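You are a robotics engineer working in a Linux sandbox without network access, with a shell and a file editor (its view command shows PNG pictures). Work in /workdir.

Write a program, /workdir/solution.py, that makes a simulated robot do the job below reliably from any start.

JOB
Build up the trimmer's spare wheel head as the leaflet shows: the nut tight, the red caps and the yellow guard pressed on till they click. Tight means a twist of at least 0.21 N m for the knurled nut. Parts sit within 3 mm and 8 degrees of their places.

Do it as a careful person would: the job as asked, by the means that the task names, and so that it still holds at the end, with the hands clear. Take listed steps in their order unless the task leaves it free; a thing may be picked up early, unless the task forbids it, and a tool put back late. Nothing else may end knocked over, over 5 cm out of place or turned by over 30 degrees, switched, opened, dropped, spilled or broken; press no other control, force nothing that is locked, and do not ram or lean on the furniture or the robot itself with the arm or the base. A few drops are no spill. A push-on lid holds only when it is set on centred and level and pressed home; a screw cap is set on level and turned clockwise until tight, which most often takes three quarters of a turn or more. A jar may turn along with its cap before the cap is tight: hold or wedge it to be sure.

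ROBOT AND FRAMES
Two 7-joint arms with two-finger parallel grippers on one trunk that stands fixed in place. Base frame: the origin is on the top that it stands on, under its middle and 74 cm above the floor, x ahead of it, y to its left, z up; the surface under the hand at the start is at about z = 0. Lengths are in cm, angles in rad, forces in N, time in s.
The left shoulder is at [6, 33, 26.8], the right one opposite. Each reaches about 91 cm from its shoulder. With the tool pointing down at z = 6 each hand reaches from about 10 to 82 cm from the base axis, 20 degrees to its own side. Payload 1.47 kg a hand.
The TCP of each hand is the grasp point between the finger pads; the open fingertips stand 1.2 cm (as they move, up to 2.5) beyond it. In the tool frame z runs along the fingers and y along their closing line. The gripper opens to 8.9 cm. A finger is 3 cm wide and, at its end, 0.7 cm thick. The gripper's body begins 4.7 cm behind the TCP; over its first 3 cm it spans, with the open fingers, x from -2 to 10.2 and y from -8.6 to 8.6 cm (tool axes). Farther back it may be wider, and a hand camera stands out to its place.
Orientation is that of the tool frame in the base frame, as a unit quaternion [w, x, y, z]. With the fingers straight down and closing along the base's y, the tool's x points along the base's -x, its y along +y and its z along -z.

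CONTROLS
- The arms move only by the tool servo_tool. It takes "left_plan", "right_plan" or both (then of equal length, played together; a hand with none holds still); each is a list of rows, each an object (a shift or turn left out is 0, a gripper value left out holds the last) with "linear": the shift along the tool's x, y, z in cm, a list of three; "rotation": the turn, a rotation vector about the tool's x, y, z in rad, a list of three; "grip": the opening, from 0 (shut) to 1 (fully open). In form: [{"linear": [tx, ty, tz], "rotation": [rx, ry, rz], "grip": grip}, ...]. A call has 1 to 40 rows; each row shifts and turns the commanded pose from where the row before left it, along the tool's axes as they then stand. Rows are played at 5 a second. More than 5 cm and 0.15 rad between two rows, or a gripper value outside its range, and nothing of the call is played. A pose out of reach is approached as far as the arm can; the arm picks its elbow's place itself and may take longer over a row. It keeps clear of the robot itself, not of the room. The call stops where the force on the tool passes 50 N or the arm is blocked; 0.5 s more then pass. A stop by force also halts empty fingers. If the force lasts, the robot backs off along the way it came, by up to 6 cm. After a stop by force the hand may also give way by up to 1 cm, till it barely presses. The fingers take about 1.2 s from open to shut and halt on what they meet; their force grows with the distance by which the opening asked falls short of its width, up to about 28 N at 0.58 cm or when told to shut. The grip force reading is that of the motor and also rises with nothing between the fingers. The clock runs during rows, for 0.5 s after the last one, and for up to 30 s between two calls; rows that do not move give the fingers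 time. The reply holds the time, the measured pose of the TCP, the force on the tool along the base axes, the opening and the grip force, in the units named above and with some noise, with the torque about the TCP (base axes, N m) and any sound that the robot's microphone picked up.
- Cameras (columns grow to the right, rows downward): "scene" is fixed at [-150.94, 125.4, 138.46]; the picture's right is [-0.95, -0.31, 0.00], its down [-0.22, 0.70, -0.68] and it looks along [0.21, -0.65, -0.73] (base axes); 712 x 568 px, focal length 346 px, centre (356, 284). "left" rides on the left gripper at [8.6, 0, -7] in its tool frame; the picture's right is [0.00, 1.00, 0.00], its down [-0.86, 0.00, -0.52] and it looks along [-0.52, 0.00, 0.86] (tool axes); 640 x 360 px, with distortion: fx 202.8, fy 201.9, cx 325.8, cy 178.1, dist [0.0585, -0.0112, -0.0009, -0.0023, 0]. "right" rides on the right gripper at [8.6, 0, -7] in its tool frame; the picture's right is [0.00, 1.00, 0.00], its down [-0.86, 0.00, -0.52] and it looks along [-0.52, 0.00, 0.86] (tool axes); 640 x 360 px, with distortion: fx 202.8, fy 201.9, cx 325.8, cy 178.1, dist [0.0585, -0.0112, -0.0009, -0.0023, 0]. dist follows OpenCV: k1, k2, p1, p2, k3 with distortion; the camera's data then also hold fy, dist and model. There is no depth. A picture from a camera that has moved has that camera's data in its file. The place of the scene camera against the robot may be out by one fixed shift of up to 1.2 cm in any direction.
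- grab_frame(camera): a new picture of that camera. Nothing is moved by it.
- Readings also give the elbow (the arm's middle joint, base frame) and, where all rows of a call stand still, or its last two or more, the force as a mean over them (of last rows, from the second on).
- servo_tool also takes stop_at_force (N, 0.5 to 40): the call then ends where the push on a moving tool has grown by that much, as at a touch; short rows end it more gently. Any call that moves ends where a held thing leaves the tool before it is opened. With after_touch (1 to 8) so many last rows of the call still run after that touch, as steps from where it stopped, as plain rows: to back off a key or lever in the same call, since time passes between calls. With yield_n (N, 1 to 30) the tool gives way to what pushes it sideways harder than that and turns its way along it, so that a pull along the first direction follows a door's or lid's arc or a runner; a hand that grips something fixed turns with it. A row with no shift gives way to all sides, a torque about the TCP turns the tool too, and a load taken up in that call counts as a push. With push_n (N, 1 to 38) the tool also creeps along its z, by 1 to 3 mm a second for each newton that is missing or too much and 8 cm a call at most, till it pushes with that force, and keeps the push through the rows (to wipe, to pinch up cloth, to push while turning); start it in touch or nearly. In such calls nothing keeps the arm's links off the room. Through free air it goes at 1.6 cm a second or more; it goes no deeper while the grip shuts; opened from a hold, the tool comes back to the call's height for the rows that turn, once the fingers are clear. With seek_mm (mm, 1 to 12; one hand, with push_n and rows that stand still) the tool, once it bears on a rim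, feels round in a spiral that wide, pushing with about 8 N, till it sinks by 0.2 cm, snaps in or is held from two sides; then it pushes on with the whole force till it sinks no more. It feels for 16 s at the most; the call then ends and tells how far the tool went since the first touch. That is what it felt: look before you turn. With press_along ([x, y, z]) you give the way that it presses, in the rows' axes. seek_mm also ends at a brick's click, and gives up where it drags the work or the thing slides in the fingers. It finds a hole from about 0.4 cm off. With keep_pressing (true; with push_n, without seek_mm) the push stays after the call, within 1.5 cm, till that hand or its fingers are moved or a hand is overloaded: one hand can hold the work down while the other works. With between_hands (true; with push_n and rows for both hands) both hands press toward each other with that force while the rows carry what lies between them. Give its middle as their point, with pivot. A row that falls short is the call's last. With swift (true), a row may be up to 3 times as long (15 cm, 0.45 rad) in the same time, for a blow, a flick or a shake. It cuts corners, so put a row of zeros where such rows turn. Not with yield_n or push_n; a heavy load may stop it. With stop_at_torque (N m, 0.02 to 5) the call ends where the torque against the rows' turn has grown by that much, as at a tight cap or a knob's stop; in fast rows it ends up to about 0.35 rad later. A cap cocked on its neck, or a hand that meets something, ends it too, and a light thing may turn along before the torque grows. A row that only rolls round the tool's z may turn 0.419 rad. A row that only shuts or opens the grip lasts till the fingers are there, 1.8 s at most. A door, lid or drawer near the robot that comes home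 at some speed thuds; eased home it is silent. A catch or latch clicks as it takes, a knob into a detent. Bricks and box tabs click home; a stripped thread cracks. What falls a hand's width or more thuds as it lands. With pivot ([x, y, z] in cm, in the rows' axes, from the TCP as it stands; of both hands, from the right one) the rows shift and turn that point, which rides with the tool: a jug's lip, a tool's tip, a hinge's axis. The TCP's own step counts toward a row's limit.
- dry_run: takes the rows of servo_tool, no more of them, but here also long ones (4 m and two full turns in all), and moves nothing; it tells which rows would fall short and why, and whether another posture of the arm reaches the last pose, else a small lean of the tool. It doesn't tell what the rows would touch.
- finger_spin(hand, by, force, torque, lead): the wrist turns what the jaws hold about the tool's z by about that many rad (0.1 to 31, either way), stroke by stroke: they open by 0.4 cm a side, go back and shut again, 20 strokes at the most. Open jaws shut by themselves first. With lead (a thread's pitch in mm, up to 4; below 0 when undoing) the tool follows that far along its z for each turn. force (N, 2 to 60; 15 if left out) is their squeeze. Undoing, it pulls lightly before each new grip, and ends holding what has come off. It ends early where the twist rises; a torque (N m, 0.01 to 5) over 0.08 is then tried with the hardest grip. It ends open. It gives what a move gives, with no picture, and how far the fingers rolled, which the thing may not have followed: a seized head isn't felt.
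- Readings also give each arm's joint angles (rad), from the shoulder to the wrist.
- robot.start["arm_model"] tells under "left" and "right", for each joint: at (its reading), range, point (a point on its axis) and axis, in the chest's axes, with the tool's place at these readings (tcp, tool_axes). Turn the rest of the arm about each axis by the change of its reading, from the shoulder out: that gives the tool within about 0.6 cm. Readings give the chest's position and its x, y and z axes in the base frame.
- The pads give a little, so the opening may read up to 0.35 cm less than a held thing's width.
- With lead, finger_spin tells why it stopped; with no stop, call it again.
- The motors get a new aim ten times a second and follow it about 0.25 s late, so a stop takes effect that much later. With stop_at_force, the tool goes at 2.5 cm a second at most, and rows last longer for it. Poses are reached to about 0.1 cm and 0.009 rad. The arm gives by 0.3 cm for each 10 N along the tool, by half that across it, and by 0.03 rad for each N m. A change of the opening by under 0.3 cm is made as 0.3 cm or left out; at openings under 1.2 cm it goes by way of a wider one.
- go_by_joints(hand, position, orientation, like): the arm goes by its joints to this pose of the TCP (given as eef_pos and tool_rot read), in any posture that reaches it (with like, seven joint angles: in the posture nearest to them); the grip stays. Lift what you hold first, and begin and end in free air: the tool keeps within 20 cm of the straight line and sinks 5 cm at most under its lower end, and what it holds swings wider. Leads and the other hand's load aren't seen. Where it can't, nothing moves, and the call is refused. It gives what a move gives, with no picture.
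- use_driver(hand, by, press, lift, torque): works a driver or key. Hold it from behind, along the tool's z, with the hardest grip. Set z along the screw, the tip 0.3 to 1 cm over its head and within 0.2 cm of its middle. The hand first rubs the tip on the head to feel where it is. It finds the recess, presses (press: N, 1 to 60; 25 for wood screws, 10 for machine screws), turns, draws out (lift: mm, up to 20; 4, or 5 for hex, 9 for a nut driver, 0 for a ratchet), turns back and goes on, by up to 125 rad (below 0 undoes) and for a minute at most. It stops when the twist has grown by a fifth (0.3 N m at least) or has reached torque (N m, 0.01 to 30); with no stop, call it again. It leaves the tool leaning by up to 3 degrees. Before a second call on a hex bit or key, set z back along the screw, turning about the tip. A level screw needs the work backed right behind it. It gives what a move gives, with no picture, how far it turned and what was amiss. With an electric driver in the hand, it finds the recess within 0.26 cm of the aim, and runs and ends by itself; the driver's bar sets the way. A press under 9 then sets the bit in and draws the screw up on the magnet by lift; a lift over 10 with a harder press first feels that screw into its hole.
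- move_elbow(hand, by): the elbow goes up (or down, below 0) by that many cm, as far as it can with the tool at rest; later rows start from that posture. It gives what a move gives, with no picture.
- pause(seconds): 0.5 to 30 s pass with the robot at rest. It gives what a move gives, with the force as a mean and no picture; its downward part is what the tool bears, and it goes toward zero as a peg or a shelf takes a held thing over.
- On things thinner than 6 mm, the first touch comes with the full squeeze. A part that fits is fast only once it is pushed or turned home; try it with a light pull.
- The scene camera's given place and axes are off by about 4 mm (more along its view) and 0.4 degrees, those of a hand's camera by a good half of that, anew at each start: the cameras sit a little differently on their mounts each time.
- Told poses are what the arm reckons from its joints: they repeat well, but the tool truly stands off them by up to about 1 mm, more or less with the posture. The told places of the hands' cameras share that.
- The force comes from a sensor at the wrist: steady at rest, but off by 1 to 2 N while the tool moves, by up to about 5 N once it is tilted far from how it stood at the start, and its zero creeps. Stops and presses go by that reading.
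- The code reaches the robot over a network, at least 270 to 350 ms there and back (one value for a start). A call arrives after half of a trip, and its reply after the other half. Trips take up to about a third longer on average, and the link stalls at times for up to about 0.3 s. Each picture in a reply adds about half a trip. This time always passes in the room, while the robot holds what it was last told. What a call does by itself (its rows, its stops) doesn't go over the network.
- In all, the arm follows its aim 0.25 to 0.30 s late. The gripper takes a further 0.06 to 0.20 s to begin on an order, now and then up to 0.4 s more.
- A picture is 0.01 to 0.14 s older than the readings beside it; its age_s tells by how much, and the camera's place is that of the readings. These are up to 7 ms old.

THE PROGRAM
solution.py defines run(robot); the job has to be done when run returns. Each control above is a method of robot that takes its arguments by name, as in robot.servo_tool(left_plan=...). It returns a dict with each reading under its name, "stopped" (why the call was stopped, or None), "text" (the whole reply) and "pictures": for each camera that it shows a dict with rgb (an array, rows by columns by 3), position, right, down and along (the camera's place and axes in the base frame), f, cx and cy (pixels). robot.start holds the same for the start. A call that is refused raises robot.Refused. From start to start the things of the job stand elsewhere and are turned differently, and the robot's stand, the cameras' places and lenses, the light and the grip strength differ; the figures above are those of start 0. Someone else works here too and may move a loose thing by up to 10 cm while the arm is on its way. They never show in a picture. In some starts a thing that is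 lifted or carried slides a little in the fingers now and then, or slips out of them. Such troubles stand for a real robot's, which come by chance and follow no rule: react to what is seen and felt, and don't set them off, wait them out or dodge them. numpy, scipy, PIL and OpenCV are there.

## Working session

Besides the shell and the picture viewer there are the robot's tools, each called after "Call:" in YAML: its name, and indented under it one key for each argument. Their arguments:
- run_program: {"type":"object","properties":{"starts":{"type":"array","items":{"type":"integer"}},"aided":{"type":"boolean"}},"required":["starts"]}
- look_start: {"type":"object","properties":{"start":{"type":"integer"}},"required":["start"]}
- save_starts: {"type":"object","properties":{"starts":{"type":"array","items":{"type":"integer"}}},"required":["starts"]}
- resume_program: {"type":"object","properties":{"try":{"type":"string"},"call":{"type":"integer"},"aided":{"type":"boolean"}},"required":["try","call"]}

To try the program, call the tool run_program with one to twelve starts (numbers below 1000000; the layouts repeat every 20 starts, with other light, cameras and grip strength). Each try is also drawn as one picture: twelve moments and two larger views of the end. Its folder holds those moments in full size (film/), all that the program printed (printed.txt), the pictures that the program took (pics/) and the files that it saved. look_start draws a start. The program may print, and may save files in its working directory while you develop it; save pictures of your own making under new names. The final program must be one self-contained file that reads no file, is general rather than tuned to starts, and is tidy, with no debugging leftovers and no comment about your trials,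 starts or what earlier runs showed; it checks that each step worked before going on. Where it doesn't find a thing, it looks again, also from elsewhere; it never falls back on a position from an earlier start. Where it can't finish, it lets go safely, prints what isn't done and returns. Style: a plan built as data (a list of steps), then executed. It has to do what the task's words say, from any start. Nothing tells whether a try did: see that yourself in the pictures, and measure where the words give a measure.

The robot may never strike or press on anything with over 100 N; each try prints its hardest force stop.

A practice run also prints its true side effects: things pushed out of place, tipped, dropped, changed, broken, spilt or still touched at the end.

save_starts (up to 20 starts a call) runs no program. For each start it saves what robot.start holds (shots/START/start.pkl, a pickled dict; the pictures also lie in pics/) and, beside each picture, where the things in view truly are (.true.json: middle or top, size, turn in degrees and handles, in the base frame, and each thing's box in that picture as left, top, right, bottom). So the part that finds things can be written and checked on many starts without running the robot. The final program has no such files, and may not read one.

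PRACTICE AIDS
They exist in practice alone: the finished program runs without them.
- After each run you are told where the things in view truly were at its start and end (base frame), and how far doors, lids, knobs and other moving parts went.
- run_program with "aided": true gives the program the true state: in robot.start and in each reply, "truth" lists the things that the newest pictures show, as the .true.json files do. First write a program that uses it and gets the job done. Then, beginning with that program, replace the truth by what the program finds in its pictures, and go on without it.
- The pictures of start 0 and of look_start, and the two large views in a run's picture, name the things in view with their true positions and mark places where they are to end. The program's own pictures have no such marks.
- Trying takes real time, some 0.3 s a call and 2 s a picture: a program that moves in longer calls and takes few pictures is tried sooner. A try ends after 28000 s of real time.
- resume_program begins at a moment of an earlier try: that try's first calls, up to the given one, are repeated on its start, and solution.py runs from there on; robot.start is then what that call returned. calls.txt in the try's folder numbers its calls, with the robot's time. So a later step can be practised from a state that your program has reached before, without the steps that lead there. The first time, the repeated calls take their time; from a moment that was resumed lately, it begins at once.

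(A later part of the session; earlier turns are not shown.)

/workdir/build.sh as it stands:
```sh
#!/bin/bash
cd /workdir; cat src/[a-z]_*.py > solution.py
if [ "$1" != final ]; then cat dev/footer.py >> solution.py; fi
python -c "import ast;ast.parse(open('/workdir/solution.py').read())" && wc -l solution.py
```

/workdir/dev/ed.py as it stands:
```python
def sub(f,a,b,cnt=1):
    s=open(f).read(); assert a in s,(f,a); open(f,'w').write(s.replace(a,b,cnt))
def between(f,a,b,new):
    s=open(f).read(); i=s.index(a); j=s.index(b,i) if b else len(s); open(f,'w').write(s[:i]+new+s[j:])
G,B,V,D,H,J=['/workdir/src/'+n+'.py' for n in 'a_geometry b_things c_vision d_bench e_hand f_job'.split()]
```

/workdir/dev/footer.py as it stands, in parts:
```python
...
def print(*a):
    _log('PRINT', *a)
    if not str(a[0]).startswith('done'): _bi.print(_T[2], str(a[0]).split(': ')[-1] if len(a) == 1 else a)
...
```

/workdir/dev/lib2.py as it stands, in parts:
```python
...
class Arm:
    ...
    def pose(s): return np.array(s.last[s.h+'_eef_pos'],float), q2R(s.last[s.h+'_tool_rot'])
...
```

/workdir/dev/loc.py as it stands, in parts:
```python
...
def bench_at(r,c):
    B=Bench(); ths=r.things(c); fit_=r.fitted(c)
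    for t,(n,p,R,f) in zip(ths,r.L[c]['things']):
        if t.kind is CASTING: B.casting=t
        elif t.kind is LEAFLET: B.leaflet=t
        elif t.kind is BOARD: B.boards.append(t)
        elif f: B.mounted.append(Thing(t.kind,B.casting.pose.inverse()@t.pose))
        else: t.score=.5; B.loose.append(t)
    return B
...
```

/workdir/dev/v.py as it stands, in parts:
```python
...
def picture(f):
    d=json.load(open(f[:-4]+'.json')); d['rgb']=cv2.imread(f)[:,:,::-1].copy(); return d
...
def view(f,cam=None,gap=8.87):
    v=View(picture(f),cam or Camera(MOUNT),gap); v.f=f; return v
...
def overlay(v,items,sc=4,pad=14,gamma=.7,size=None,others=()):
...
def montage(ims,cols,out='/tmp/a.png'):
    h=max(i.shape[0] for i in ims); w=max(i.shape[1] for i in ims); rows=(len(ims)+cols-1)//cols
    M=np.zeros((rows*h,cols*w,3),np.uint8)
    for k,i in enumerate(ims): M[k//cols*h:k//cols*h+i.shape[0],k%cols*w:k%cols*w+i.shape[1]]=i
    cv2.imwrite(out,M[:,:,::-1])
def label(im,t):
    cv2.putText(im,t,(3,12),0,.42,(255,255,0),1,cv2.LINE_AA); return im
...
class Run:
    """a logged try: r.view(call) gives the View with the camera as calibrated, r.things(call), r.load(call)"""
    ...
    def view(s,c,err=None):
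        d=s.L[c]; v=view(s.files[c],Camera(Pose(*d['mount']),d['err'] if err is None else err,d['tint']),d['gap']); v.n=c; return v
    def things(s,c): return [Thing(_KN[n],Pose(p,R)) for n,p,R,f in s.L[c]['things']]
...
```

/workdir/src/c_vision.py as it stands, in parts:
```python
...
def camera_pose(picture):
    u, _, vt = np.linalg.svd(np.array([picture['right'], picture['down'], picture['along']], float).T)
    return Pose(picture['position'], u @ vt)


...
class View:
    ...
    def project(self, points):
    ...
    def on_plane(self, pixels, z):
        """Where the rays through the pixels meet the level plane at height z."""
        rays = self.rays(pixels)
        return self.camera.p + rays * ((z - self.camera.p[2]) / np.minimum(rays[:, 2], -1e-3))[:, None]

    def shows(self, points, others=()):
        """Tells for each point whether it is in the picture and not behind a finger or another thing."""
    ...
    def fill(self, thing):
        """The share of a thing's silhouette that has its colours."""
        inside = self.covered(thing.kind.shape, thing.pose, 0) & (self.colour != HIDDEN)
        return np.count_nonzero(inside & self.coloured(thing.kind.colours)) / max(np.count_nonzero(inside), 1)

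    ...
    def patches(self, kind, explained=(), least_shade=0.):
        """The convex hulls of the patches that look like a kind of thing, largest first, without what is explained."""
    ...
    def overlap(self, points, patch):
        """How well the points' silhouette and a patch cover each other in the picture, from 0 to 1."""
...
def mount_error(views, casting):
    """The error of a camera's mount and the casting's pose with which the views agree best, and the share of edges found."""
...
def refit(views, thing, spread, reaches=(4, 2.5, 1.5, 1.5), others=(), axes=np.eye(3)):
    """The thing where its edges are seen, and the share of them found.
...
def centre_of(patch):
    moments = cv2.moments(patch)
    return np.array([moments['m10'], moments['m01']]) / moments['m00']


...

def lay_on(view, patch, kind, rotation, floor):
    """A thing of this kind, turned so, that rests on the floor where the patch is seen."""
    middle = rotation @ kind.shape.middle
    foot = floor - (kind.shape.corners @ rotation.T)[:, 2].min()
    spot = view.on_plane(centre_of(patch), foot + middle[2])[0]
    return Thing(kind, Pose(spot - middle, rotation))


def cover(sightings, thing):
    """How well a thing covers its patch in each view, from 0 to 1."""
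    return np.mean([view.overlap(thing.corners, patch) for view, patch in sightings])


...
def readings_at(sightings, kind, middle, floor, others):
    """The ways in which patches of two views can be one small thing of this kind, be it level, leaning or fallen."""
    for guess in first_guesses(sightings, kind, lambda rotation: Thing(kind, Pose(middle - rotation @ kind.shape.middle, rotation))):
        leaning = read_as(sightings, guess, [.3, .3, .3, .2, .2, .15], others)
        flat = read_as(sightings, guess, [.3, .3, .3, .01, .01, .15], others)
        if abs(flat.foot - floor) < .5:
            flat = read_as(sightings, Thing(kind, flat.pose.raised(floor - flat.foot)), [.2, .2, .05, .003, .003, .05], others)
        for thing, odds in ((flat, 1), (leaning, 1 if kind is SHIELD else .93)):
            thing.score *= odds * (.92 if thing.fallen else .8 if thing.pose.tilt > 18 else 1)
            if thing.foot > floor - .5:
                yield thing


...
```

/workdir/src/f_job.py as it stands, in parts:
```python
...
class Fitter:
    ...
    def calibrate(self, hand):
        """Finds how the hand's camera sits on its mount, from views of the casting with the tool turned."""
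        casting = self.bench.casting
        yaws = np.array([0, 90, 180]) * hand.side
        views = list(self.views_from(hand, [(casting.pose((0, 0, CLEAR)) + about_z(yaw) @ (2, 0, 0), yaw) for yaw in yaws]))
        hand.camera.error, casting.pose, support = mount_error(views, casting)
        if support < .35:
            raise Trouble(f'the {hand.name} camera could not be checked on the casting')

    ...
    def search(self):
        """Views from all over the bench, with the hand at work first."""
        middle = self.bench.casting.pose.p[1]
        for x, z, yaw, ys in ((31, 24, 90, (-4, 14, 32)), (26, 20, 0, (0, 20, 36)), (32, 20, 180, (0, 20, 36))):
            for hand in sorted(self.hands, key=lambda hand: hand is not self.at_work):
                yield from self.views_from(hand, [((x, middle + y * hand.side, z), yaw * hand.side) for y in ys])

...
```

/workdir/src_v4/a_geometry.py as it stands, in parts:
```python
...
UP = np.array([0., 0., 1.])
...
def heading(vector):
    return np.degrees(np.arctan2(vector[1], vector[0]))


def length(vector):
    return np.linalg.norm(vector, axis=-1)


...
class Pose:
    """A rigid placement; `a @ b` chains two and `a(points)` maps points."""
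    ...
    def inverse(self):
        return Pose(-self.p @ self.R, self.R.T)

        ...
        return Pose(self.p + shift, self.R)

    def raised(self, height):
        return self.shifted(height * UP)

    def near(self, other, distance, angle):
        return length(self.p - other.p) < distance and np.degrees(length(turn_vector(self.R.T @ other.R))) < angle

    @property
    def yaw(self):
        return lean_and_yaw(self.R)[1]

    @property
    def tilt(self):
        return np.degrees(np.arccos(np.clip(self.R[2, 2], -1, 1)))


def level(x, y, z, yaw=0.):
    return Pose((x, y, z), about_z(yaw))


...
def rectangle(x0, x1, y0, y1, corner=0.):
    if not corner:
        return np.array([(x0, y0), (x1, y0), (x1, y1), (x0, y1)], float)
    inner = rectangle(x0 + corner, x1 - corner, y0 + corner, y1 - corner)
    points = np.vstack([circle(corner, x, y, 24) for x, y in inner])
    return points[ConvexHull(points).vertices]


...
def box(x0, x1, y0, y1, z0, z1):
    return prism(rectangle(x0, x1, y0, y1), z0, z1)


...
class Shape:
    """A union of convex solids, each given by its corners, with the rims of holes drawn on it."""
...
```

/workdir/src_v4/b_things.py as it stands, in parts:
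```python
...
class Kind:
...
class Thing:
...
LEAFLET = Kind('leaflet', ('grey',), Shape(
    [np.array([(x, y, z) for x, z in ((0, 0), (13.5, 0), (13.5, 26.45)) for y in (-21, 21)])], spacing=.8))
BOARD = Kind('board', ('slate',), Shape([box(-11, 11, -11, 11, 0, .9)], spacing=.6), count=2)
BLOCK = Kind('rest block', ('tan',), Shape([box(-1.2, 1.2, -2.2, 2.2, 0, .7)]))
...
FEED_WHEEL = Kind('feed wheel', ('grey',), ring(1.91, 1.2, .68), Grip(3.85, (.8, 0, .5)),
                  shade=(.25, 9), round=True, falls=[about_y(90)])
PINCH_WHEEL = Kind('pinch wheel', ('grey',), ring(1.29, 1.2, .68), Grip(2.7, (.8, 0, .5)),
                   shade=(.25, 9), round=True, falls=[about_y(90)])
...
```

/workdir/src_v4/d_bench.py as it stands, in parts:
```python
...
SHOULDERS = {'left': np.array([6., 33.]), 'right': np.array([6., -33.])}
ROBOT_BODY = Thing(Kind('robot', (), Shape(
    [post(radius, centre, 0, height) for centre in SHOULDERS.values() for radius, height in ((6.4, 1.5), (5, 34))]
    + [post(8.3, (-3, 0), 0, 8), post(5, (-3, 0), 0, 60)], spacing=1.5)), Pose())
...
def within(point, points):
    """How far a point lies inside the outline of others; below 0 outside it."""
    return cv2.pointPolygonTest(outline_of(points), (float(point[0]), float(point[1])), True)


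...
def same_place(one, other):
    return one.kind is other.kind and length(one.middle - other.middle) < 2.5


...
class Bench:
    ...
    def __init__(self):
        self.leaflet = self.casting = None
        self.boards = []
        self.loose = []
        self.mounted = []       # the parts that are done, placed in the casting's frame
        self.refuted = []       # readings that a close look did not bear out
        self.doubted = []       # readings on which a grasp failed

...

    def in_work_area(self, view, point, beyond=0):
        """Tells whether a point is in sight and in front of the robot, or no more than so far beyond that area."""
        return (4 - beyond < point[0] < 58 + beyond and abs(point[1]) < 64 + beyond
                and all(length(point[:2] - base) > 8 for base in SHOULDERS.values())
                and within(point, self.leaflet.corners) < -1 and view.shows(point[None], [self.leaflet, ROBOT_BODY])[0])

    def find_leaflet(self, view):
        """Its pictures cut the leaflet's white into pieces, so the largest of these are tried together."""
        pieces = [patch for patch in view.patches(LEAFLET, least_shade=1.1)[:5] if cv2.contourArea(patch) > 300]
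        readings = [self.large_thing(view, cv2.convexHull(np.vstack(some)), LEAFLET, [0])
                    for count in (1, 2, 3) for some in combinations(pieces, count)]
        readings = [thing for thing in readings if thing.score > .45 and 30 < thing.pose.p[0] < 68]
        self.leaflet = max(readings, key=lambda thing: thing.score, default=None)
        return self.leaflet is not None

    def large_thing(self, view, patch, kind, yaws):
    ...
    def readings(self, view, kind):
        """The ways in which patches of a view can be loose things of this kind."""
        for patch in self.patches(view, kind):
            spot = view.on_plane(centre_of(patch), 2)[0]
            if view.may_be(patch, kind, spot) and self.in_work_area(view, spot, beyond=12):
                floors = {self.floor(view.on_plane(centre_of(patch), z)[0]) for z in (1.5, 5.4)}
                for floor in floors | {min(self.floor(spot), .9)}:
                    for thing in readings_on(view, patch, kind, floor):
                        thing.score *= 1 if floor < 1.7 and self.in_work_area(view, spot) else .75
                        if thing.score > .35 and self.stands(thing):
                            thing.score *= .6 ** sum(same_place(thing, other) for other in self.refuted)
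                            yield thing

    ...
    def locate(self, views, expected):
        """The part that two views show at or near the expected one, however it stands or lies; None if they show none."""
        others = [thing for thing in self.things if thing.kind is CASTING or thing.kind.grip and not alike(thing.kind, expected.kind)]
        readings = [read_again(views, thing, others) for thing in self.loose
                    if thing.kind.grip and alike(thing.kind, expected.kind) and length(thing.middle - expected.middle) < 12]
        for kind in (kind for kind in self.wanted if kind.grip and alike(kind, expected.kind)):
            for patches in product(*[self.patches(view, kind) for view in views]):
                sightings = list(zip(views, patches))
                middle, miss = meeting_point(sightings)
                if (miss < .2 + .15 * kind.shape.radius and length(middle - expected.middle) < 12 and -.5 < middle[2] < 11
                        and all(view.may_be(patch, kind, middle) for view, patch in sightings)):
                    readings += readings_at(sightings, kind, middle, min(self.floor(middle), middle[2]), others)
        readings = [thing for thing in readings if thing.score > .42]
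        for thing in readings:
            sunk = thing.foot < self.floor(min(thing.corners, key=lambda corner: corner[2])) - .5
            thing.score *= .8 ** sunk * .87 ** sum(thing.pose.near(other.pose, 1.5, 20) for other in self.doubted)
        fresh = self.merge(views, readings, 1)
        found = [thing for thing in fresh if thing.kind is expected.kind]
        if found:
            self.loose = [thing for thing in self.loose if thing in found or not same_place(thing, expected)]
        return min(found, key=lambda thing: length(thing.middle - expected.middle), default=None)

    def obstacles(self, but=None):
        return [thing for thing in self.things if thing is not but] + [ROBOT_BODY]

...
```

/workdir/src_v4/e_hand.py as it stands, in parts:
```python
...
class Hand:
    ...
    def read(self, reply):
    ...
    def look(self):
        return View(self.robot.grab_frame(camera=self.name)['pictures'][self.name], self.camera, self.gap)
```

View /tmp/a.png

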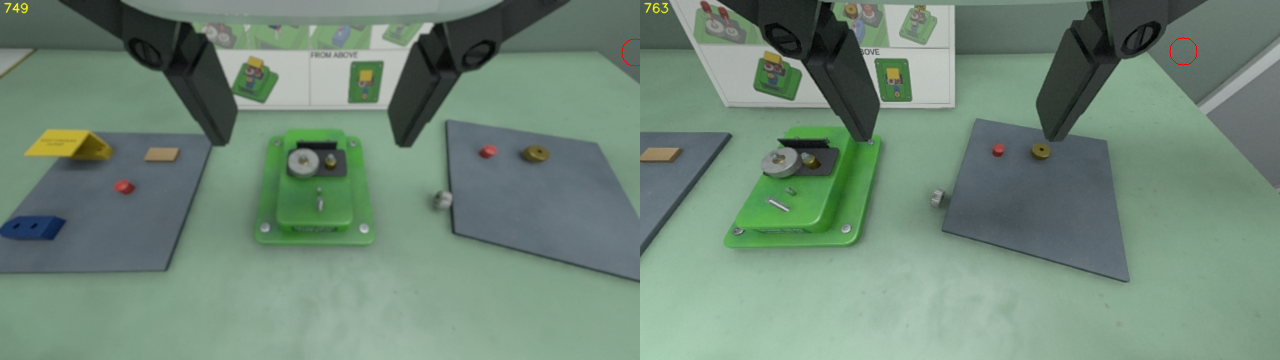

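View /workdir/runs/024_start127/pics/000_scene.png

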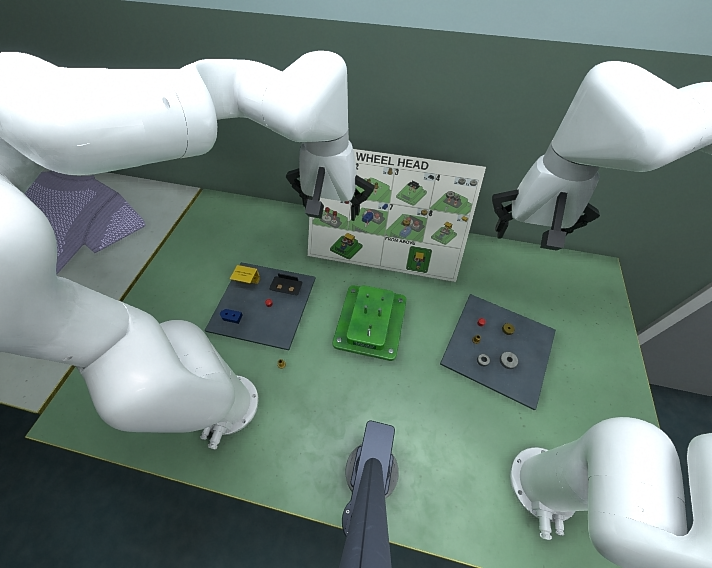

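```bash
cd /workdir && cat > /tmp/t.py <<'E'
exec(open('/workdir/dev/v.py').read())
ims=[]
for st in range(120,130):
    f=f'/workdir/runs/024_start{st}/pics/000_scene.png'; d=picture(f); P=camera_pose(d)
    xs,ys=np.meshgrid(np.arange(85,-25,-.6),np.arange(95,-95,-.6),indexing='ij')
    L=P.inverse()(np.stack([xs,ys,0*xs],-1)); px=L[...,:2]/L[...,2:]*d['f']+[d['cx'],d['cy']]
    im=cv2.remap(d['rgb'],px[...,0].astype(np.float32),px[...,1].astype(np.float32),cv2.INTER_LINEAR).copy()
    r=Run(24,st); lf=[t for t in r.things(r.calls[3]) if t.kind is LEAFLET][0]
    def P2(x,y): return (int((95-y)/.6),int((85-x)/.6))
    xw=lf.pose((13.5,0,0))[0]
    cv2.line(im,P2(xw,95),P2(xw,-95),(255,0,0),1); cv2.rectangle(im,P2(58,64),P2(4,-64),(255,255,0),1)
    ims.append(label(im,str(st)))
montage(ims,4)
E
python /tmp/t.py
```

```text
(no output)
```

View /tmp/a.png

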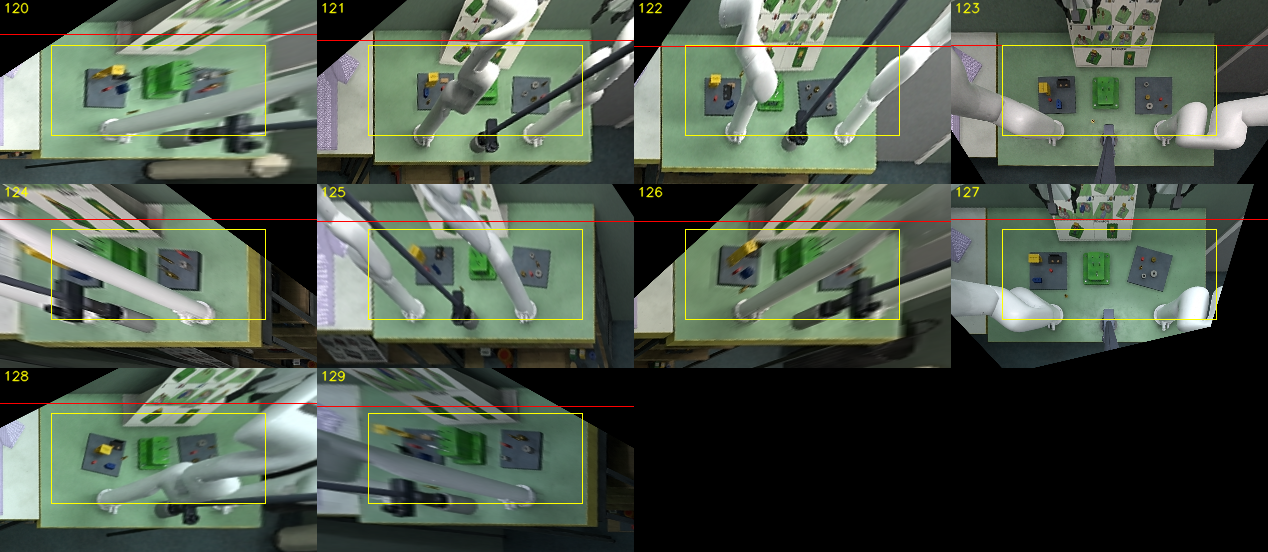

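```bash
cd /workdir && python - <<'E'
exec(open('/workdir/dev/ed.py').read())
sub(B,"BOARD = Kind(","WALL = Kind('wall', (), Shape([box(0, 10, -120, 120, -5, 90)], spacing=10))\nBOARD = Kind(")
sub(D,'''        self.boards = []
''','''        self.fixtures = [ROBOT_BODY]
        self.boards = []
''')
between(D,"    def in_work_area(","    def find_leaflet",'''    def in_work_area(self, view, point, nearest=4):
        """Tells whether a point is in sight, on the bench and at least so far in front of the robot."""
        return (point[0] > nearest and abs(point[1] - (self.casting or self.leaflet).pose.p[1]) < 64
                and all(length(point[:2] - base) > 8 for base in SHOULDERS.values())
                and within(point, self.leaflet.corners) < -1 and view.shows(point[None], [self.leaflet, *self.fixtures])[0])

''')
sub(D,"beyond=12","nearest=-8")
sub(D,'''        return self.leaflet is not None
''','''        if self.leaflet:
            self.fixtures.append(Thing(WALL, level(self.leaflet.corners[:, 0].max(), 0, 0)))
        return self.leaflet is not None
''')
sub(D,"if thing is not but] + [ROBOT_BODY]","if thing is not but] + self.fixtures")
sub(J,'''        hand.camera.error, casting.pose, support = mount_error(views, casting)
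''','''        hand.camera.error, casting.pose, support = mount_error(views or [hand.look()], casting)
''')
# wheels on their rims
sub(B,'''    @property
    def fallen(self):
        return self.pose.tilt > 30
''','''    @property
    def fallen(self):
        return self.pose.tilt > 30

    @property
    def showing(self):
        """The corners of the piece that shows its own colour: a steel wheel on its rim mirrors the floor but for its crown."""
        corners = self.corners
        if self.kind in (FEED_WHEEL, PINCH_WHEEL) and self.fallen:
            return corners[corners[:, 2] > .7 * self.top + .3 * self.foot]
        return corners
''')
between(V,"def lay_on(","def cover(",'''def seen_middle(kind, rotation):
    """From the origin of a thing so turned to the middle of what shows its colour."""
    thing = Thing(kind, Pose(R=rotation))
    return thing.middle + (thing.showing[:, 2].min() - thing.foot) / 2 * UP


def lay_on(view, patch, kind, rotation, floor):
    """A thing of this kind, turned so, that rests on the floor where the patch is seen."""
    middle = seen_middle(kind, rotation)
    foot = floor - (kind.shape.corners @ rotation.T)[:, 2].min()
    spot = view.on_plane(centre_of(patch), foot + middle[2])[0]
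    return Thing(kind, Pose(spot - middle, rotation))


''')
sub(V,"view.overlap(thing.corners, patch) for view, patch in sightings","view.overlap(thing.showing, patch) for view, patch in sightings")
sub(V,"Pose(middle - rotation @ kind.shape.middle, rotation)","Pose(middle - seen_middle(kind, rotation), rotation)")
E
sed -i 's/    B=Bench(); ths=r.things(c); fit_=r.fitted(c)/    B=Bench(); ths=r.things(c); fit_=r.fitted(c); B.fixtures+=[Thing(WALL,level(t.corners[:,0].max(),0,0)) for t in ths if t.kind is LEAFLET]/' dev/loc.py
cat > /tmp/t.py <<'E'
exec(open('/workdir/dev/loc.py').read().split("if __name__")[0])
r=Run(24,127)
cs=[c for c in r.calls if c>184 and c<330]
for c in cs:
    B=bench_at(r,c); v=r.view(c); B.loose=[t for t in B.loose if t.kind is not PINCH_WHEEL]
    rs=sorted(B.readings(v,PINCH_WHEEL),key=lambda t:-t.score)
    print(c,[(t.middle.round(2).tolist(),round(t.pose.tilt),round(heading(t.pose.R[:,2])),round(t.score,2)) for t in rs[:3]])
for a,b in [(188,191),(255,258),(322,325),(388,391),(454,457),(520,523),(588,591),(656,659),(722,725)]:
    if a not in r.calls: print('no',a); continue
    B=bench_at(r,a); B.loose=[t for t in B.loose if t.kind is not PINCH_WHEEL]
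    t=B.locate([r.view(a),r.view(b)],Thing(PINCH_WHEEL,level(30.2,-10.5,0)))
    print(a,b,t and (t.middle.round(2).tolist(),round(t.pose.tilt),round(heading(t.pose.R[:,2])),round(t.score,2)))
E
python /tmp/t.py
```

```text
188 [([30.03, -10.45, 1.29], 90, -108, np.float64(0.43)), ([30.03, -10.45, 1.29], 90, 72, np.float64(0.43)), ([30.03, -10.45, 1.29], 90, 72, np.float64(0.43))]
191 [([30.57, -10.64, 1.29], 90, -120, np.float64(0.39)), ([30.58, -10.64, 1.29], 90, 60, np.float64(0.39)), ([30.61, -10.68, 1.29], 90, 66, np.float64(0.38))]
195 [([30.05, -10.51, 1.29], 90, 70, np.float64(0.55)), ([30.05, -10.51, 1.29], 90, 70, np.float64(0.55)), ([30.05, -10.52, 1.29], 90, -110, np.float64(0.54))]
198 [([30.09, -10.47, 1.29], 90, 74, np.float64(0.44)), ([30.09, -10.47, 1.29], 90, -106, np.float64(0.44)), ([30.1, -10.47, 1.29], 90, -105, np.float64(0.44))]
201 []
206 []
209 []
212 []
215 [([30.56, -11.57, 0.6], 0, 0, np.float64(0.36))]
218 [([30.06, -10.9, 1.29], 90, -114, np.float64(0.35))]
221 []
227 [([30.07, -10.47, 1.29], 90, -111, np.float64(0.42)), ([30.06, -10.46, 1.29], 90, 68, np.float64(0.41)), ([30.06, -10.46, 1.29], 90, 68, np.float64(0.41))]
230 [([29.84, -10.37, 1.29], 90, 74, np.float64(0.47)), ([29.84, -10.37, 1.29], 90, -106, np.float64(0.47)), ([29.84, -10.37, 1.29], 90, -107, np.float64(0.46))]
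233 [([30.11, -10.51, 1.29], 90, 72, np.float64(0.51)), ([30.11, -10.51, 1.29], 90, -108, np.float64(0.51)), ([30.11, -10.51, 1.29], 90, 72, np.float64(0.5))]
236 [([30.26, -10.39, 1.29], 90, 70, np.float64(0.4)), ([30.25, -10.38, 1.29], 90, -110, np.float64(0.4)), ([30.29, -10.4, 1.29], 90, -111, np.float64(0.4))]
239 [([30.11, -10.41, 1.29], 90, 70, np.float64(0.37)), ([30.11, -10.41, 1.29], 90, 70, np.float64(0.37)), ([30.12, -10.42, 1.29], 90, -111, np.float64(0.37))]
244 [([30.06, -10.61, 1.29], 90, -109, np.float64(0.44)), ([30.06, -10.61, 1.29], 90, 71, np.float64(0.44)), ([30.06, -10.61, 1.29], 90, 71, np.float64(0.44))]
247 []
250 []
255 [([29.72, -10.31, 1.29], 90, 81, np.float64(0.39)), ([29.71, -10.31, 1.29], 90, -99, np.float64(0.39)), ([29.71, -10.31, 1.29], 90, -99, np.float64(0.39))]
258 [([30.08, -10.48, 1.29], 90, 71, np.float64(0.45)), ([30.08, -10.48, 1.29], 90, -108, np.float64(0.45)), ([30.08, -10.48, 1.29], 90, -108, np.float64(0.44))]
262 [([30.02, -10.49, 1.29], 90, 69, np.float64(0.51)), ([30.03, -10.5, 1.29], 90, 69, np.float64(0.51)), ([30.03, -10.5, 1.29], 90, -111, np.float64(0.51))]
265 [([30.01, -10.45, 1.29], 90, 72, np.float64(0.43)), ([30.01, -10.45, 1.29], 90, -108, np.float64(0.43)), ([30.01, -10.45, 1.29], 90, 72, np.float64(0.43))]
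268 []
273 []
276 []
279 []
282 []
285 [([30.02, -10.85, 1.29], 90, -112, np.float64(0.36)), ([30.02, -10.84, 1.29], 90, 67, np.float64(0.36)), ([30.02, -10.84, 1.29], 90, 67, np.float64(0.36))]
288 []
294 []
297 [([29.86, -10.35, 1.29], 90, 73, np.float64(0.46)), ([29.85, -10.35, 1.29], 90, -107, np.float64(0.46)), ([29.85, -10.35, 1.29], 90, -106, np.float64(0.46))]
300 [([30.1, -10.51, 1.29], 90, -109, np.float64(0.49)), ([30.1, -10.51, 1.29], 90, 71, np.float64(0.49)), ([30.1, -10.51, 1.29], 90, 71, np.float64(0.49))]
303 [([30.24, -10.4, 1.29], 90, 69, np.float64(0.4)), ([30.24, -10.41, 1.29], 90, 69, np.float64(0.4)), ([30.24, -10.4, 1.29], 90, -111, np.float64(0.4))]
306 [([30.1, -10.39, 1.29], 90, 69, np.float64(0.43)), ([30.1, -10.39, 1.29], 90, -112, np.float64(0.43)), ([29.81, -9.86, 0.6], 0, 0, np.float64(0.35))]
311 [([29.56, -11.63, 0.6], 0, 0, np.float64(0.38))]
314 []
317 []
322 [([30.06, -10.41, 1.29], 90, 73, np.float64(0.42)), ([30.07, -10.41, 1.29], 90, 72, np.float64(0.42)), ([30.06, -10.41, 1.29], 90, -107, np.float64(0.42))]
325 [([30.08, -10.46, 1.29], 90, 72, np.float64(0.46)), ([30.08, -10.46, 1.29], 90, -108, np.float64(0.46)), ([29.76, -10.32, 1.29], 90, -118, np.float64(0.37))]
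329 [([30.01, -10.49, 1.29], 90, -112, np.float64(0.5)), ([30.0, -10.48, 1.29], 90, -113, np.float64(0.5)), ([30.0, -10.48, 1.29], 90, 68, np.float64(0.5))]
188 191 ([30.07, -10.42, 1.35], 90, -109, np.float64(0.47))
255 258 ([30.09, -10.45, 1.36], 90, 73, np.float64(0.44))
322 325 ([30.07, -10.43, 1.34], 90, 72, np.float64(0.47))
388 391 ([30.07, -10.44, 1.32], 90, 72, np.float64(0.47))
454 457 ([30.1, -10.44, 1.34], 90, -108, np.float64(0.45))
520 523 ([30.09, -10.45, 1.33], 90, 72, np.float64(0.47))
588 591 ([30.12, -10.33, 1.43], 84, 74, np.float64(0.48))
656 659 ([30.07, -10.45, 1.31], 90, 71, np.float64(0.48))
722 725 ([30.07, -10.45, 1.32], 90, -108, np.float64(0.48))
```

```bash
cd /workdir && cat > /tmp/t.py <<'E'
exec(open('/workdir/dev/loc.py').read().split("if __name__")[0])
r=Run(24,127); ims=[]
for a,b in [(188,191),(255,258)]:
    B=bench_at(r,a); B.loose=[t for t in B.loose if t.kind is not PINCH_WHEEL]
    vs=[r.view(a),r.view(b)]
    t=B.locate(vs,Thing(PINCH_WHEEL,level(30.2,-10.5,0)))
    for v in vs:
        p=min(B.patches(v,PINCH_WHEEL),key=lambda p:length(centre_of(p)-v.project(t.middle+.8*UP)))
        print([round(v.overlap(t.corners[t.corners[:,2]>k*t.top+(1-k)*t.foot],p),2) for k in (-.1,.3,.4,.5,.6,.7,.8)], refit([v],t,[.02,.02,.02,0,0,.01],(1.5,))[1], v.fill(t))
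        ims.append(overlay(v,[(t.kind.shape,t.pose)],size=280))
montage(ims,4)
E
python /tmp/t.py
```

```text
[np.float64(0.52), np.float64(0.58), np.float64(0.6), np.float64(0.63), np.float64(0.69), np.float64(0.69), np.float64(0.64)] 0.5365559206993746 0.6198243412797992
[np.float64(0.74), np.float64(0.78), np.float64(0.8), np.float64(0.85), np.float64(0.8), np.float64(0.74), np.float64(0.64)] 0.47959351310733717 0.7293934681181959
[np.float64(0.75), np.float64(0.79), np.float64(0.82), np.float64(0.85), np.float64(0.84), np.float64(0.79), np.float64(0.7)] 0.3947151643355976 0.7087542087542088
[np.float64(0.57), np.float64(0.64), np.float64(0.68), np.float64(0.71), np.float64(0.74), np.float64(0.75), np.float64(0.71)] 0.5053409523584806 0.6479250334672021
```

View /tmp/a.png

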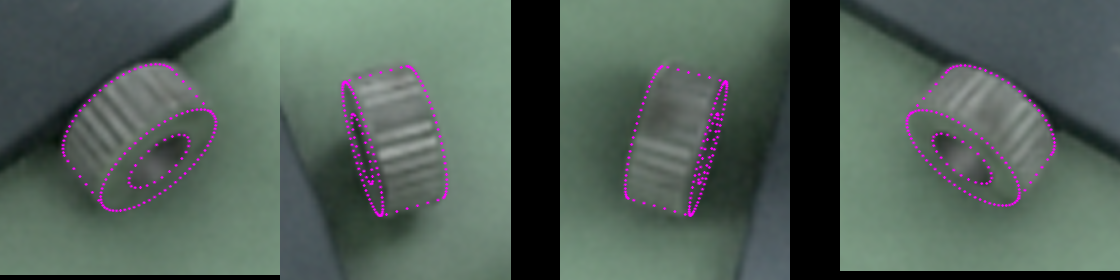

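```bash
cd /workdir && python - <<'E'
exec(open('/workdir/dev/ed.py').read())
sub(B,".7 * self.top + .3 * self.foot",".55 * self.top + .45 * self.foot")
sub(D,'''        readings = [thing for thing in readings if thing.score > .42]
''','''        least = max(.42 - .06 * sum(same_place(expected, other) for other in self.refuted), .3)
        readings = [thing for thing in readings if thing.score > least]
''')
E
./build.sh && cat dev/resume.py && cat dev/topple.py && sed -n '178,192p' runs/024_start127/calls.txt | cut -c1-150
```

```text
1747 solution.py


# ================================================================ DEV: resume with the first DONE steps counted as mounted
_run2, _fc = run, Fitter.find_casting
def _sv(self, hand):
    _fc(self, hand)
    self.bench.mounted = self.bench.mounted or [Thing(s.kind, s.seat) for s in _DONE]
Fitter.find_casting = _sv
def run(robot):
    global _DONE
    _DONE = PLAN[:DONE]; PLAN[:] = PLAN[DONE:LAST]
    robot.start['pictures'] = {h: robot.grab_frame(camera=h)['pictures'][h] for h in ('left', 'right')}
    _run2(robot)


# ================================================================ DEV: topple each part before its step
_do = Fitter.do
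_rng = [None]
def _topple(self, step):
    if _rng[0] is None: _rng[0] = np.random.default_rng(int(abs(self.hands[0].camera.error).sum() * 1e6))
    hand = self.take(step.kind); pitch = -_rng[0].uniform(*TOPPLE)
    spots = list(islice((s for s in self.bench.free_spots(hand.shoulder, hand.pose.p, 3) if s[0] > 27), 30))
    for spot, wind in product(spots, (90, 270, 60, 300)):
        pose = tool_pose(spot, heading(spot[:2] - hand.shoulder) + wind, pitch)
        pose = pose.shifted((*(spot - pose(hand.load.middle))[:2], 0))
        pose = pose.raised(spot[2] + 2.2 - min(lowest(pose, hand.gap), Thing(step.kind, pose @ hand.load.pose).foot))
        if hand.suits(pose) and self.travel(hand, pose.raised(7), then=[pose]) and hand.wrist_at(pose)[2] > 8.5:
            hand.move(pose)
            part = hand.release(1.5); hand.servo([{}] * 5); hand.move(hand.pose.raised(8)); hand.move(tool_pose(hand.pose.p, attitude(hand.pose)[0])); self.bench.expect_fallen(part)
            _log('TOPPLED', step.kind.name, round(pitch), _s(part)); return
    _log('NOT TOPPLED'); self.set_down(hand)
def _do2(self, step):
    try: step.kind not in KINDS or _topple(self, step)
    except Trouble as e:
        print('topple failed', e)
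        if isinstance(e, Dropped): self.bench.expect_fallen(e.part)
        self.empty_hand()
    try: _do(self, step)
    except Trouble as e:
        print('GAVE UP ' + step.kind.name); raise
Fitter.do = _do2
178 288.0 s servo_tool
179 288.3 s grab_frame
180 290.2 s servo_tool
181 291.6 s servo_tool
182 293.4 s dry_run
183 295.4 s servo_tool
184 297.1 s servo_tool
185 297.4 s dry_run
186 298.7 s servo_tool
187 301.2 s servo_tool
188 301.5 s grab_frame
189 302.0 s dry_run
190 304.9 s servo_tool
191 305.2 s grab_frame
192 308.2 s servo_tool
```

```bash
cd /workdir && ./build.sh && cat dev/resume.py >> solution.py && echo "DONE, LAST = 4, 5" >> solution.py
```

```text
1747 solution.py
```

Call:
resume_program:
  try: "024_start127"
  call: 184

```text
start 127: the program ran to its end; ended at 452 s after 94 calls; force stops 0; side effects: none; picture: runs/025_start127/film.png
truly, at the start (base frame, cm): flanged bush middle [17.3, 25.0, 1.0], turned -137.0 degrees; flanged bush middle [33.6, -18.9, 1.9], turned -109.0 degrees; dust shield middle [37.7, 31.0, 2.6], turned -90.0 degrees; spare feed wheel middle [29.8, -26.3, 1.5], turned 163.0 degrees; spare pinch wheel middle [28.5, -20.6, 1.5], turned -55.0 degrees; edge guide middle [25.9, 41.5, 1.7], turned 0.0 degrees; spindle cap middle [38.5, -19.8, 1.7], turned 107.0 degrees; spindle cap middle [31.7, 33.5, 1.7], turned -120.0 degrees; knurled nut middle [37.9, -26.2, 1.7], turned -3.0 degrees; finger guard middle [36.7, 41.7, 3.1], turned -90.0 degrees; wheel head leaflet middle [59.6, 8.1, 13.3], turned -89.0 degrees; head casting middle [33.0, 7.0, 3.7], turned -90.0 degrees; wheel board middle [33.5, -24.5, 0.5], turned -105.0 degrees; guard board middle [32.0, 35.5, 0.8], turned -90.0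 degrees
truly, at the end (base frame, cm): dust shield middle [33.7, 6.8, 6.0], turned -91.0 degrees; spare feed wheel middle [33.0, 8.5, 5.9], turned 44.0 degrees; spare pinch wheel middle [32.9, 5.1, 5.9], turned -104.0 degrees; edge guide middle [25.9, 41.5, 1.7], turned 0.0 degrees; spindle cap middle [38.5, -19.8, 1.7], turned 107.0 degrees; spindle cap middle [31.7, 33.5, 1.7], turned -120.0 degrees; knurled nut middle [37.9, -26.2, 1.7], turned -3.0 degrees; finger guard middle [36.7, 41.7, 3.1], turned -90.0 degrees; guard board middle [32.0, 35.5, 0.8], turned -90.0 degrees; wheel board middle [33.5, -24.5, 0.5], turned -105.0 degrees
end at call 92 time 451.4 cpu 10
```

```bash
cd /workdir && cat > dev/audit.py <<'E'
import re,glob,sys,collections
import numpy as np
D=collections.defaultdict(list)
for run in sys.argv[1:]:
  for f in sorted(glob.glob(f'/workdir/runs/{int(run):03d}_start*/log.txt')):
    st=f.split('start')[1].split('/')[0]; prev=''
    for l in open(f):
        c=l[1:4].strip()
        m=re.search(r'refit (\w+) <([a-z ]+) \[([^\]]*)\] y\S+ t(\S+) s\S+> d \[([^\]]*)\] \[([^\]]*)\] sup(\S+) fill \[([^\]]*)\]',l)
        if m:
            fills=[float(x) for x in m[8].split(',')]; d=np.array(m[5].split(),float)
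            if len(fills)==1:
                D[(m[1],m[2],'sup')].append((float(m[7]),st,c))
                if m[1]=='check_seat':
                    D[(m[1],m[2],'fill')].append((fills[0],st,c)); D[(m[1],m[2],'-tilt')].append((-float(m[4]),st,c)); D[(m[1],m[2],'-dz')].append((-abs(d[2]),st,c))
                if m[1]!='check_seat': D[(m[1],m[2],'-d')].append((-round(float(np.linalg.norm(d)),2),st,c))
        m=re.search(r'< inspect \[<([a-z ]+) \[([^\]]*)\] y\S+ t(\S+) s(\S+)>',l)
        if m: D[('inspect',m[1],'score')].append((float(m[4]),st,c))
for k in sorted(D):
    v=sorted(D[k]); print(' '.join(k),'n',len(v),'med %.2f'%np.median([x[0] for x in v]),' '.join(f'{a:.2f}({b}:{c})' for a,b,c in v[:4]))
E
python dev/audit.py 24 15 | grep -v "^$"
```

```text
check_hold dust shield -d n 22 med -0.09 -0.17(79:115) -0.16(62:117) -0.16(74:340) -0.15(123:180)
check_hold dust shield sup n 22 med 0.60 0.42(127:134) 0.49(129:121) 0.52(74:340) 0.53(121:176)
check_hold edge guide -d n 22 med -0.08 -0.21(75:353) -0.18(65:259) -0.16(67:262) -0.15(62:266)
check_hold edge guide sup n 22 med 0.65 0.24(121:493) 0.57(121:524) 0.58(74:502) 0.58(75:353)
check_hold feed wheel -d n 22 med -0.08 -0.19(67:147) -0.16(128:169) -0.12(120:145) -0.12(61:167)
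check_hold feed wheel sup n 22 med 0.58 0.51(126:185) 0.52(74:367) 0.53(75:220) 0.54(125:146)
check_hold finger guard -d n 24 med -0.10 -0.23(65:335) -0.20(121:654) -0.17(73:371) -0.15(61:361)
check_hold finger guard sup n 24 med 0.57 0.04(121:625) 0.44(121:654) 0.49(122:356) 0.50(121:661)
check_hold flanged bush -d n 45 med -0.06 -0.18(67:60) -0.17(78:108) -0.14(124:150) -0.14(61:61)
check_hold flanged bush sup n 45 med 0.67 0.23(121:110) 0.48(123:150) 0.49(79:89) 0.50(75:59)
check_hold head casting -d n 216 med -0.14 -0.62(121:654) -0.55(121:702) -0.31(61:249) -0.30(129:226)
check_hold head casting sup n 216 med 0.54 0.36(75:59) 0.38(126:59) 0.38(127:90) 0.39(67:321)
check_hold knurled nut -d n 21 med -0.05 -0.11(125:308) -0.11(70:350) -0.10(128:365) -0.10(67:291)
check_hold knurled nut sup n 21 med 0.80 0.72(73:341) 0.73(63:314) 0.74(125:308) 0.75(78:480)
check_hold pinch wheel -d n 21 med -0.08 -0.13(125:170) -0.12(61:190) -0.12(70:203) -0.11(65:170)
check_hold pinch wheel sup n 21 med 0.63 0.42(126:209) 0.53(75:246) 0.56(74:416) 0.57(123:238)
check_hold spindle cap -d n 43 med -0.05 -0.16(75:276) -0.14(122:211) -0.12(125:230) -0.11(67:198)
check_hold spindle cap sup n 43 med 0.57 0.23(121:252) 0.43(73:254) 0.44(74:472) 0.46(121:282)
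check_seat dust shield -dz n 22 med -0.14 -0.31(62:126) -0.24(129:127) -0.23(63:148) -0.21(121:185)
check_seat dust shield -tilt n 22 med -1.90 -7.90(124:182) -6.50(78:140) -6.40(121:185) -5.70(62:126)
check_seat dust shield fill n 22 med 0.72 0.66(127:140) 0.68(121:185) 0.68(124:182) 0.69(120:124)
check_seat dust shield sup n 22 med 0.55 0.41(122:122) 0.46(70:133) 0.47(121:185) 0.47(73:149)
check_seat edge guide -dz n 21 med -0.06 -0.09(125:268) -0.09(62:273) -0.09(65:268) -0.09(67:271)
check_seat edge guide -tilt n 21 med -0.90 -1.60(120:312) -1.50(122:304) -1.50(71:292) -1.30(123:344)
check_seat edge guide fill n 21 med 0.81 0.69(63:294) 0.69(71:292) 0.70(123:344) 0.70(124:318)
check_seat edge guide sup n 21 med 0.73 0.61(71:292) 0.63(121:530) 0.63(74:511) 0.69(125:268)
check_seat feed wheel -dz n 22 med -0.04 -0.16(128:179) -0.11(121:210) -0.11(125:153) -0.10(71:157)
check_seat feed wheel -tilt n 22 med -1.25 -2.00(128:179) -1.80(67:156) -1.70(124:208) -1.70(75:229)
check_seat feed wheel fill n 22 med 0.84 0.69(78:169) 0.80(122:149) 0.80(123:221) 0.82(126:192)
check_seat feed wheel sup n 22 med 0.71 0.57(123:221) 0.58(71:157) 0.59(73:176) 0.61(75:229)
check_seat flanged bush -dz n 45 med -0.06 -0.59(125:94) -0.33(124:158) -0.19(127:98) -0.17(124:65)
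check_seat flanged bush -tilt n 45 med -0.30 -0.90(61:101) -0.90(71:100) -0.80(70:70) -0.70(126:138)
check_seat flanged bush fill n 45 med 0.59 0.39(120:72) 0.44(74:133) 0.45(71:71) 0.46(123:161)
check_seat flanged bush sup n 45 med 0.64 0.37(127:98) 0.39(73:123) 0.41(62:98) 0.42(71:71)
check_seat knurled nut -dz n 20 med -0.03 -0.08(74:542) -0.06(124:348) -0.05(125:319) -0.05(122:337)
check_seat knurled nut -tilt n 20 med -0.95 -1.80(75:393) -1.30(126:359) -1.30(73:352) -1.30(79:313)
check_seat knurled nut fill n 20 med 0.81 0.79(74:542) 0.80(122:337) 0.80(67:302) 0.80(70:361)
check_seat knurled nut sup n 20 med 0.67 0.47(75:393) 0.48(70:361) 0.53(123:374) 0.57(121:576)
check_seat pinch wheel -dz n 21 med -0.05 -0.21(75:255) -0.14(129:176) -0.13(122:194) -0.13(125:179)
check_seat pinch wheel -tilt n 21 med -1.10 -1.80(70:212) -1.60(126:215) -1.60(61:196) -1.60(63:201)
check_seat pinch wheel fill n 21 med 0.80 0.67(120:178) 0.68(129:176) 0.69(128:205) 0.70(123:247)
check_seat pinch wheel sup n 21 med 0.69 0.64(61:196) 0.64(70:212) 0.64(71:186) 0.65(123:247)
close_on dust shield -d n 24 med -0.06 -0.10(62:109) -0.10(65:111) -0.09(120:110) -0.09(127:109)
close_on dust shield sup n 24 med 0.52 0.38(127:109) 0.38(62:109) 0.42(122:106) 0.44(71:113)
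close_on edge guide -d n 35 med -0.04 -0.22(121:467) -0.15(121:435) -0.14(121:451) -0.14(121:487)
close_on edge guide sup n 35 med 0.64 0.05(121:342) 0.07(121:371) 0.10(121:451) 0.15(121:387)
close_on feed wheel -d n 23 med -0.09 -0.19(63:163) -0.17(122:137) -0.16(71:143) -0.15(123:204)
close_on feed wheel sup n 23 med 0.63 0.01(70:148) 0.47(126:177) 0.50(121:196) 0.52(73:164)
close_on finger guard -d n 27 med -0.04 -0.28(121:619) -0.23(121:646) -0.13(74:312) -0.12(121:603)
close_on finger guard sup n 27 med 0.49 0.14(121:603) 0.20(121:590) 0.34(121:646) 0.35(121:619)
close_on flanged bush -d n 55 med -0.04 -0.14(126:103) -0.13(124:97) -0.10(127:82) -0.10(67:83)
close_on flanged bush sup n 55 med 0.62 0.02(75:84) 0.04(123:59) 0.04(74:53) 0.45(71:55)
close_on knurled nut -d n 32 med -0.05 -0.08(122:320) -0.08(125:282) -0.08(70:324) -0.07(128:314)
close_on knurled nut sup n 32 med 0.63 0.50(126:344) 0.52(128:337) 0.54(121:561) 0.55(75:376)
close_on pinch wheel -d n 26 med -0.04 -0.08(128:190) -0.08(74:408) -0.06(122:160) -0.06(122:177)
close_on pinch wheel sup n 26 med 0.57 0.02(78:243) 0.47(122:177) 0.47(79:162) 0.48(73:187)
close_on spindle cap -d n 44 med -0.03 -0.09(74:434) -0.08(121:246) -0.07(125:190) -0.06(120:191)
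close_on spindle cap sup n 44 med 0.58 0.04(79:221) 0.07(120:191) 0.22(75:303) 0.40(75:316)
inspect dust shield score n 33 med 0.63 0.40(121:155) 0.49(74:298) 0.53(74:289) 0.54(62:104)
inspect edge guide score n 35 med 0.82 0.17(121:462) 0.19(121:446) 0.21(121:430) 0.25(121:414)
inspect feed wheel score n 23 med 0.73 0.69(123:199) 0.69(126:172) 0.69(74:356) 0.70(129:135)
inspect finger guard score n 27 med 0.77 0.36(121:614) 0.49(121:598) 0.52(121:585) 0.54(121:641)
inspect flanged bush score n 55 med 0.73 0.45(121:97) 0.58(124:114) 0.61(126:76) 0.62(126:98)
inspect knurled nut score n 32 med 0.72 0.66(126:339) 0.68(128:332) 0.69(126:319) 0.69(128:354)
inspect pinch wheel score n 26 med 0.69 0.63(122:172) 0.64(126:198) 0.64(79:157) 0.65(74:380)
inspect spindle cap score n 47 med 0.74 0.45(121:241) 0.66(75:297) 0.67(75:311) 0.69(62:220)
```

```bash
cd /workdir && ./build.sh && python dev/fake.py 0 7 2>&1 | tail -4 | cut -c1-200
```

```text
1747 solution.py
0 sim365 n170 cpu5 r:bush l:bush/p20 l:shield/s0.60 r:feed r:pinch l:cap r:cap l:guide r:nut l:guard
7 sim347 n166 cpu4 l:bush/p20 r:bush l:shield r:feed r:pinch r:cap l:cap l:guide r:nut l:guard
14 sim404 n187 cpu4 r:bush l:bush/p20 l:guard down[34. 40.]t0w180 l:shield/p-2 r:feed r:pinch r:cap l:cap l:guide r:nut l:guard
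```

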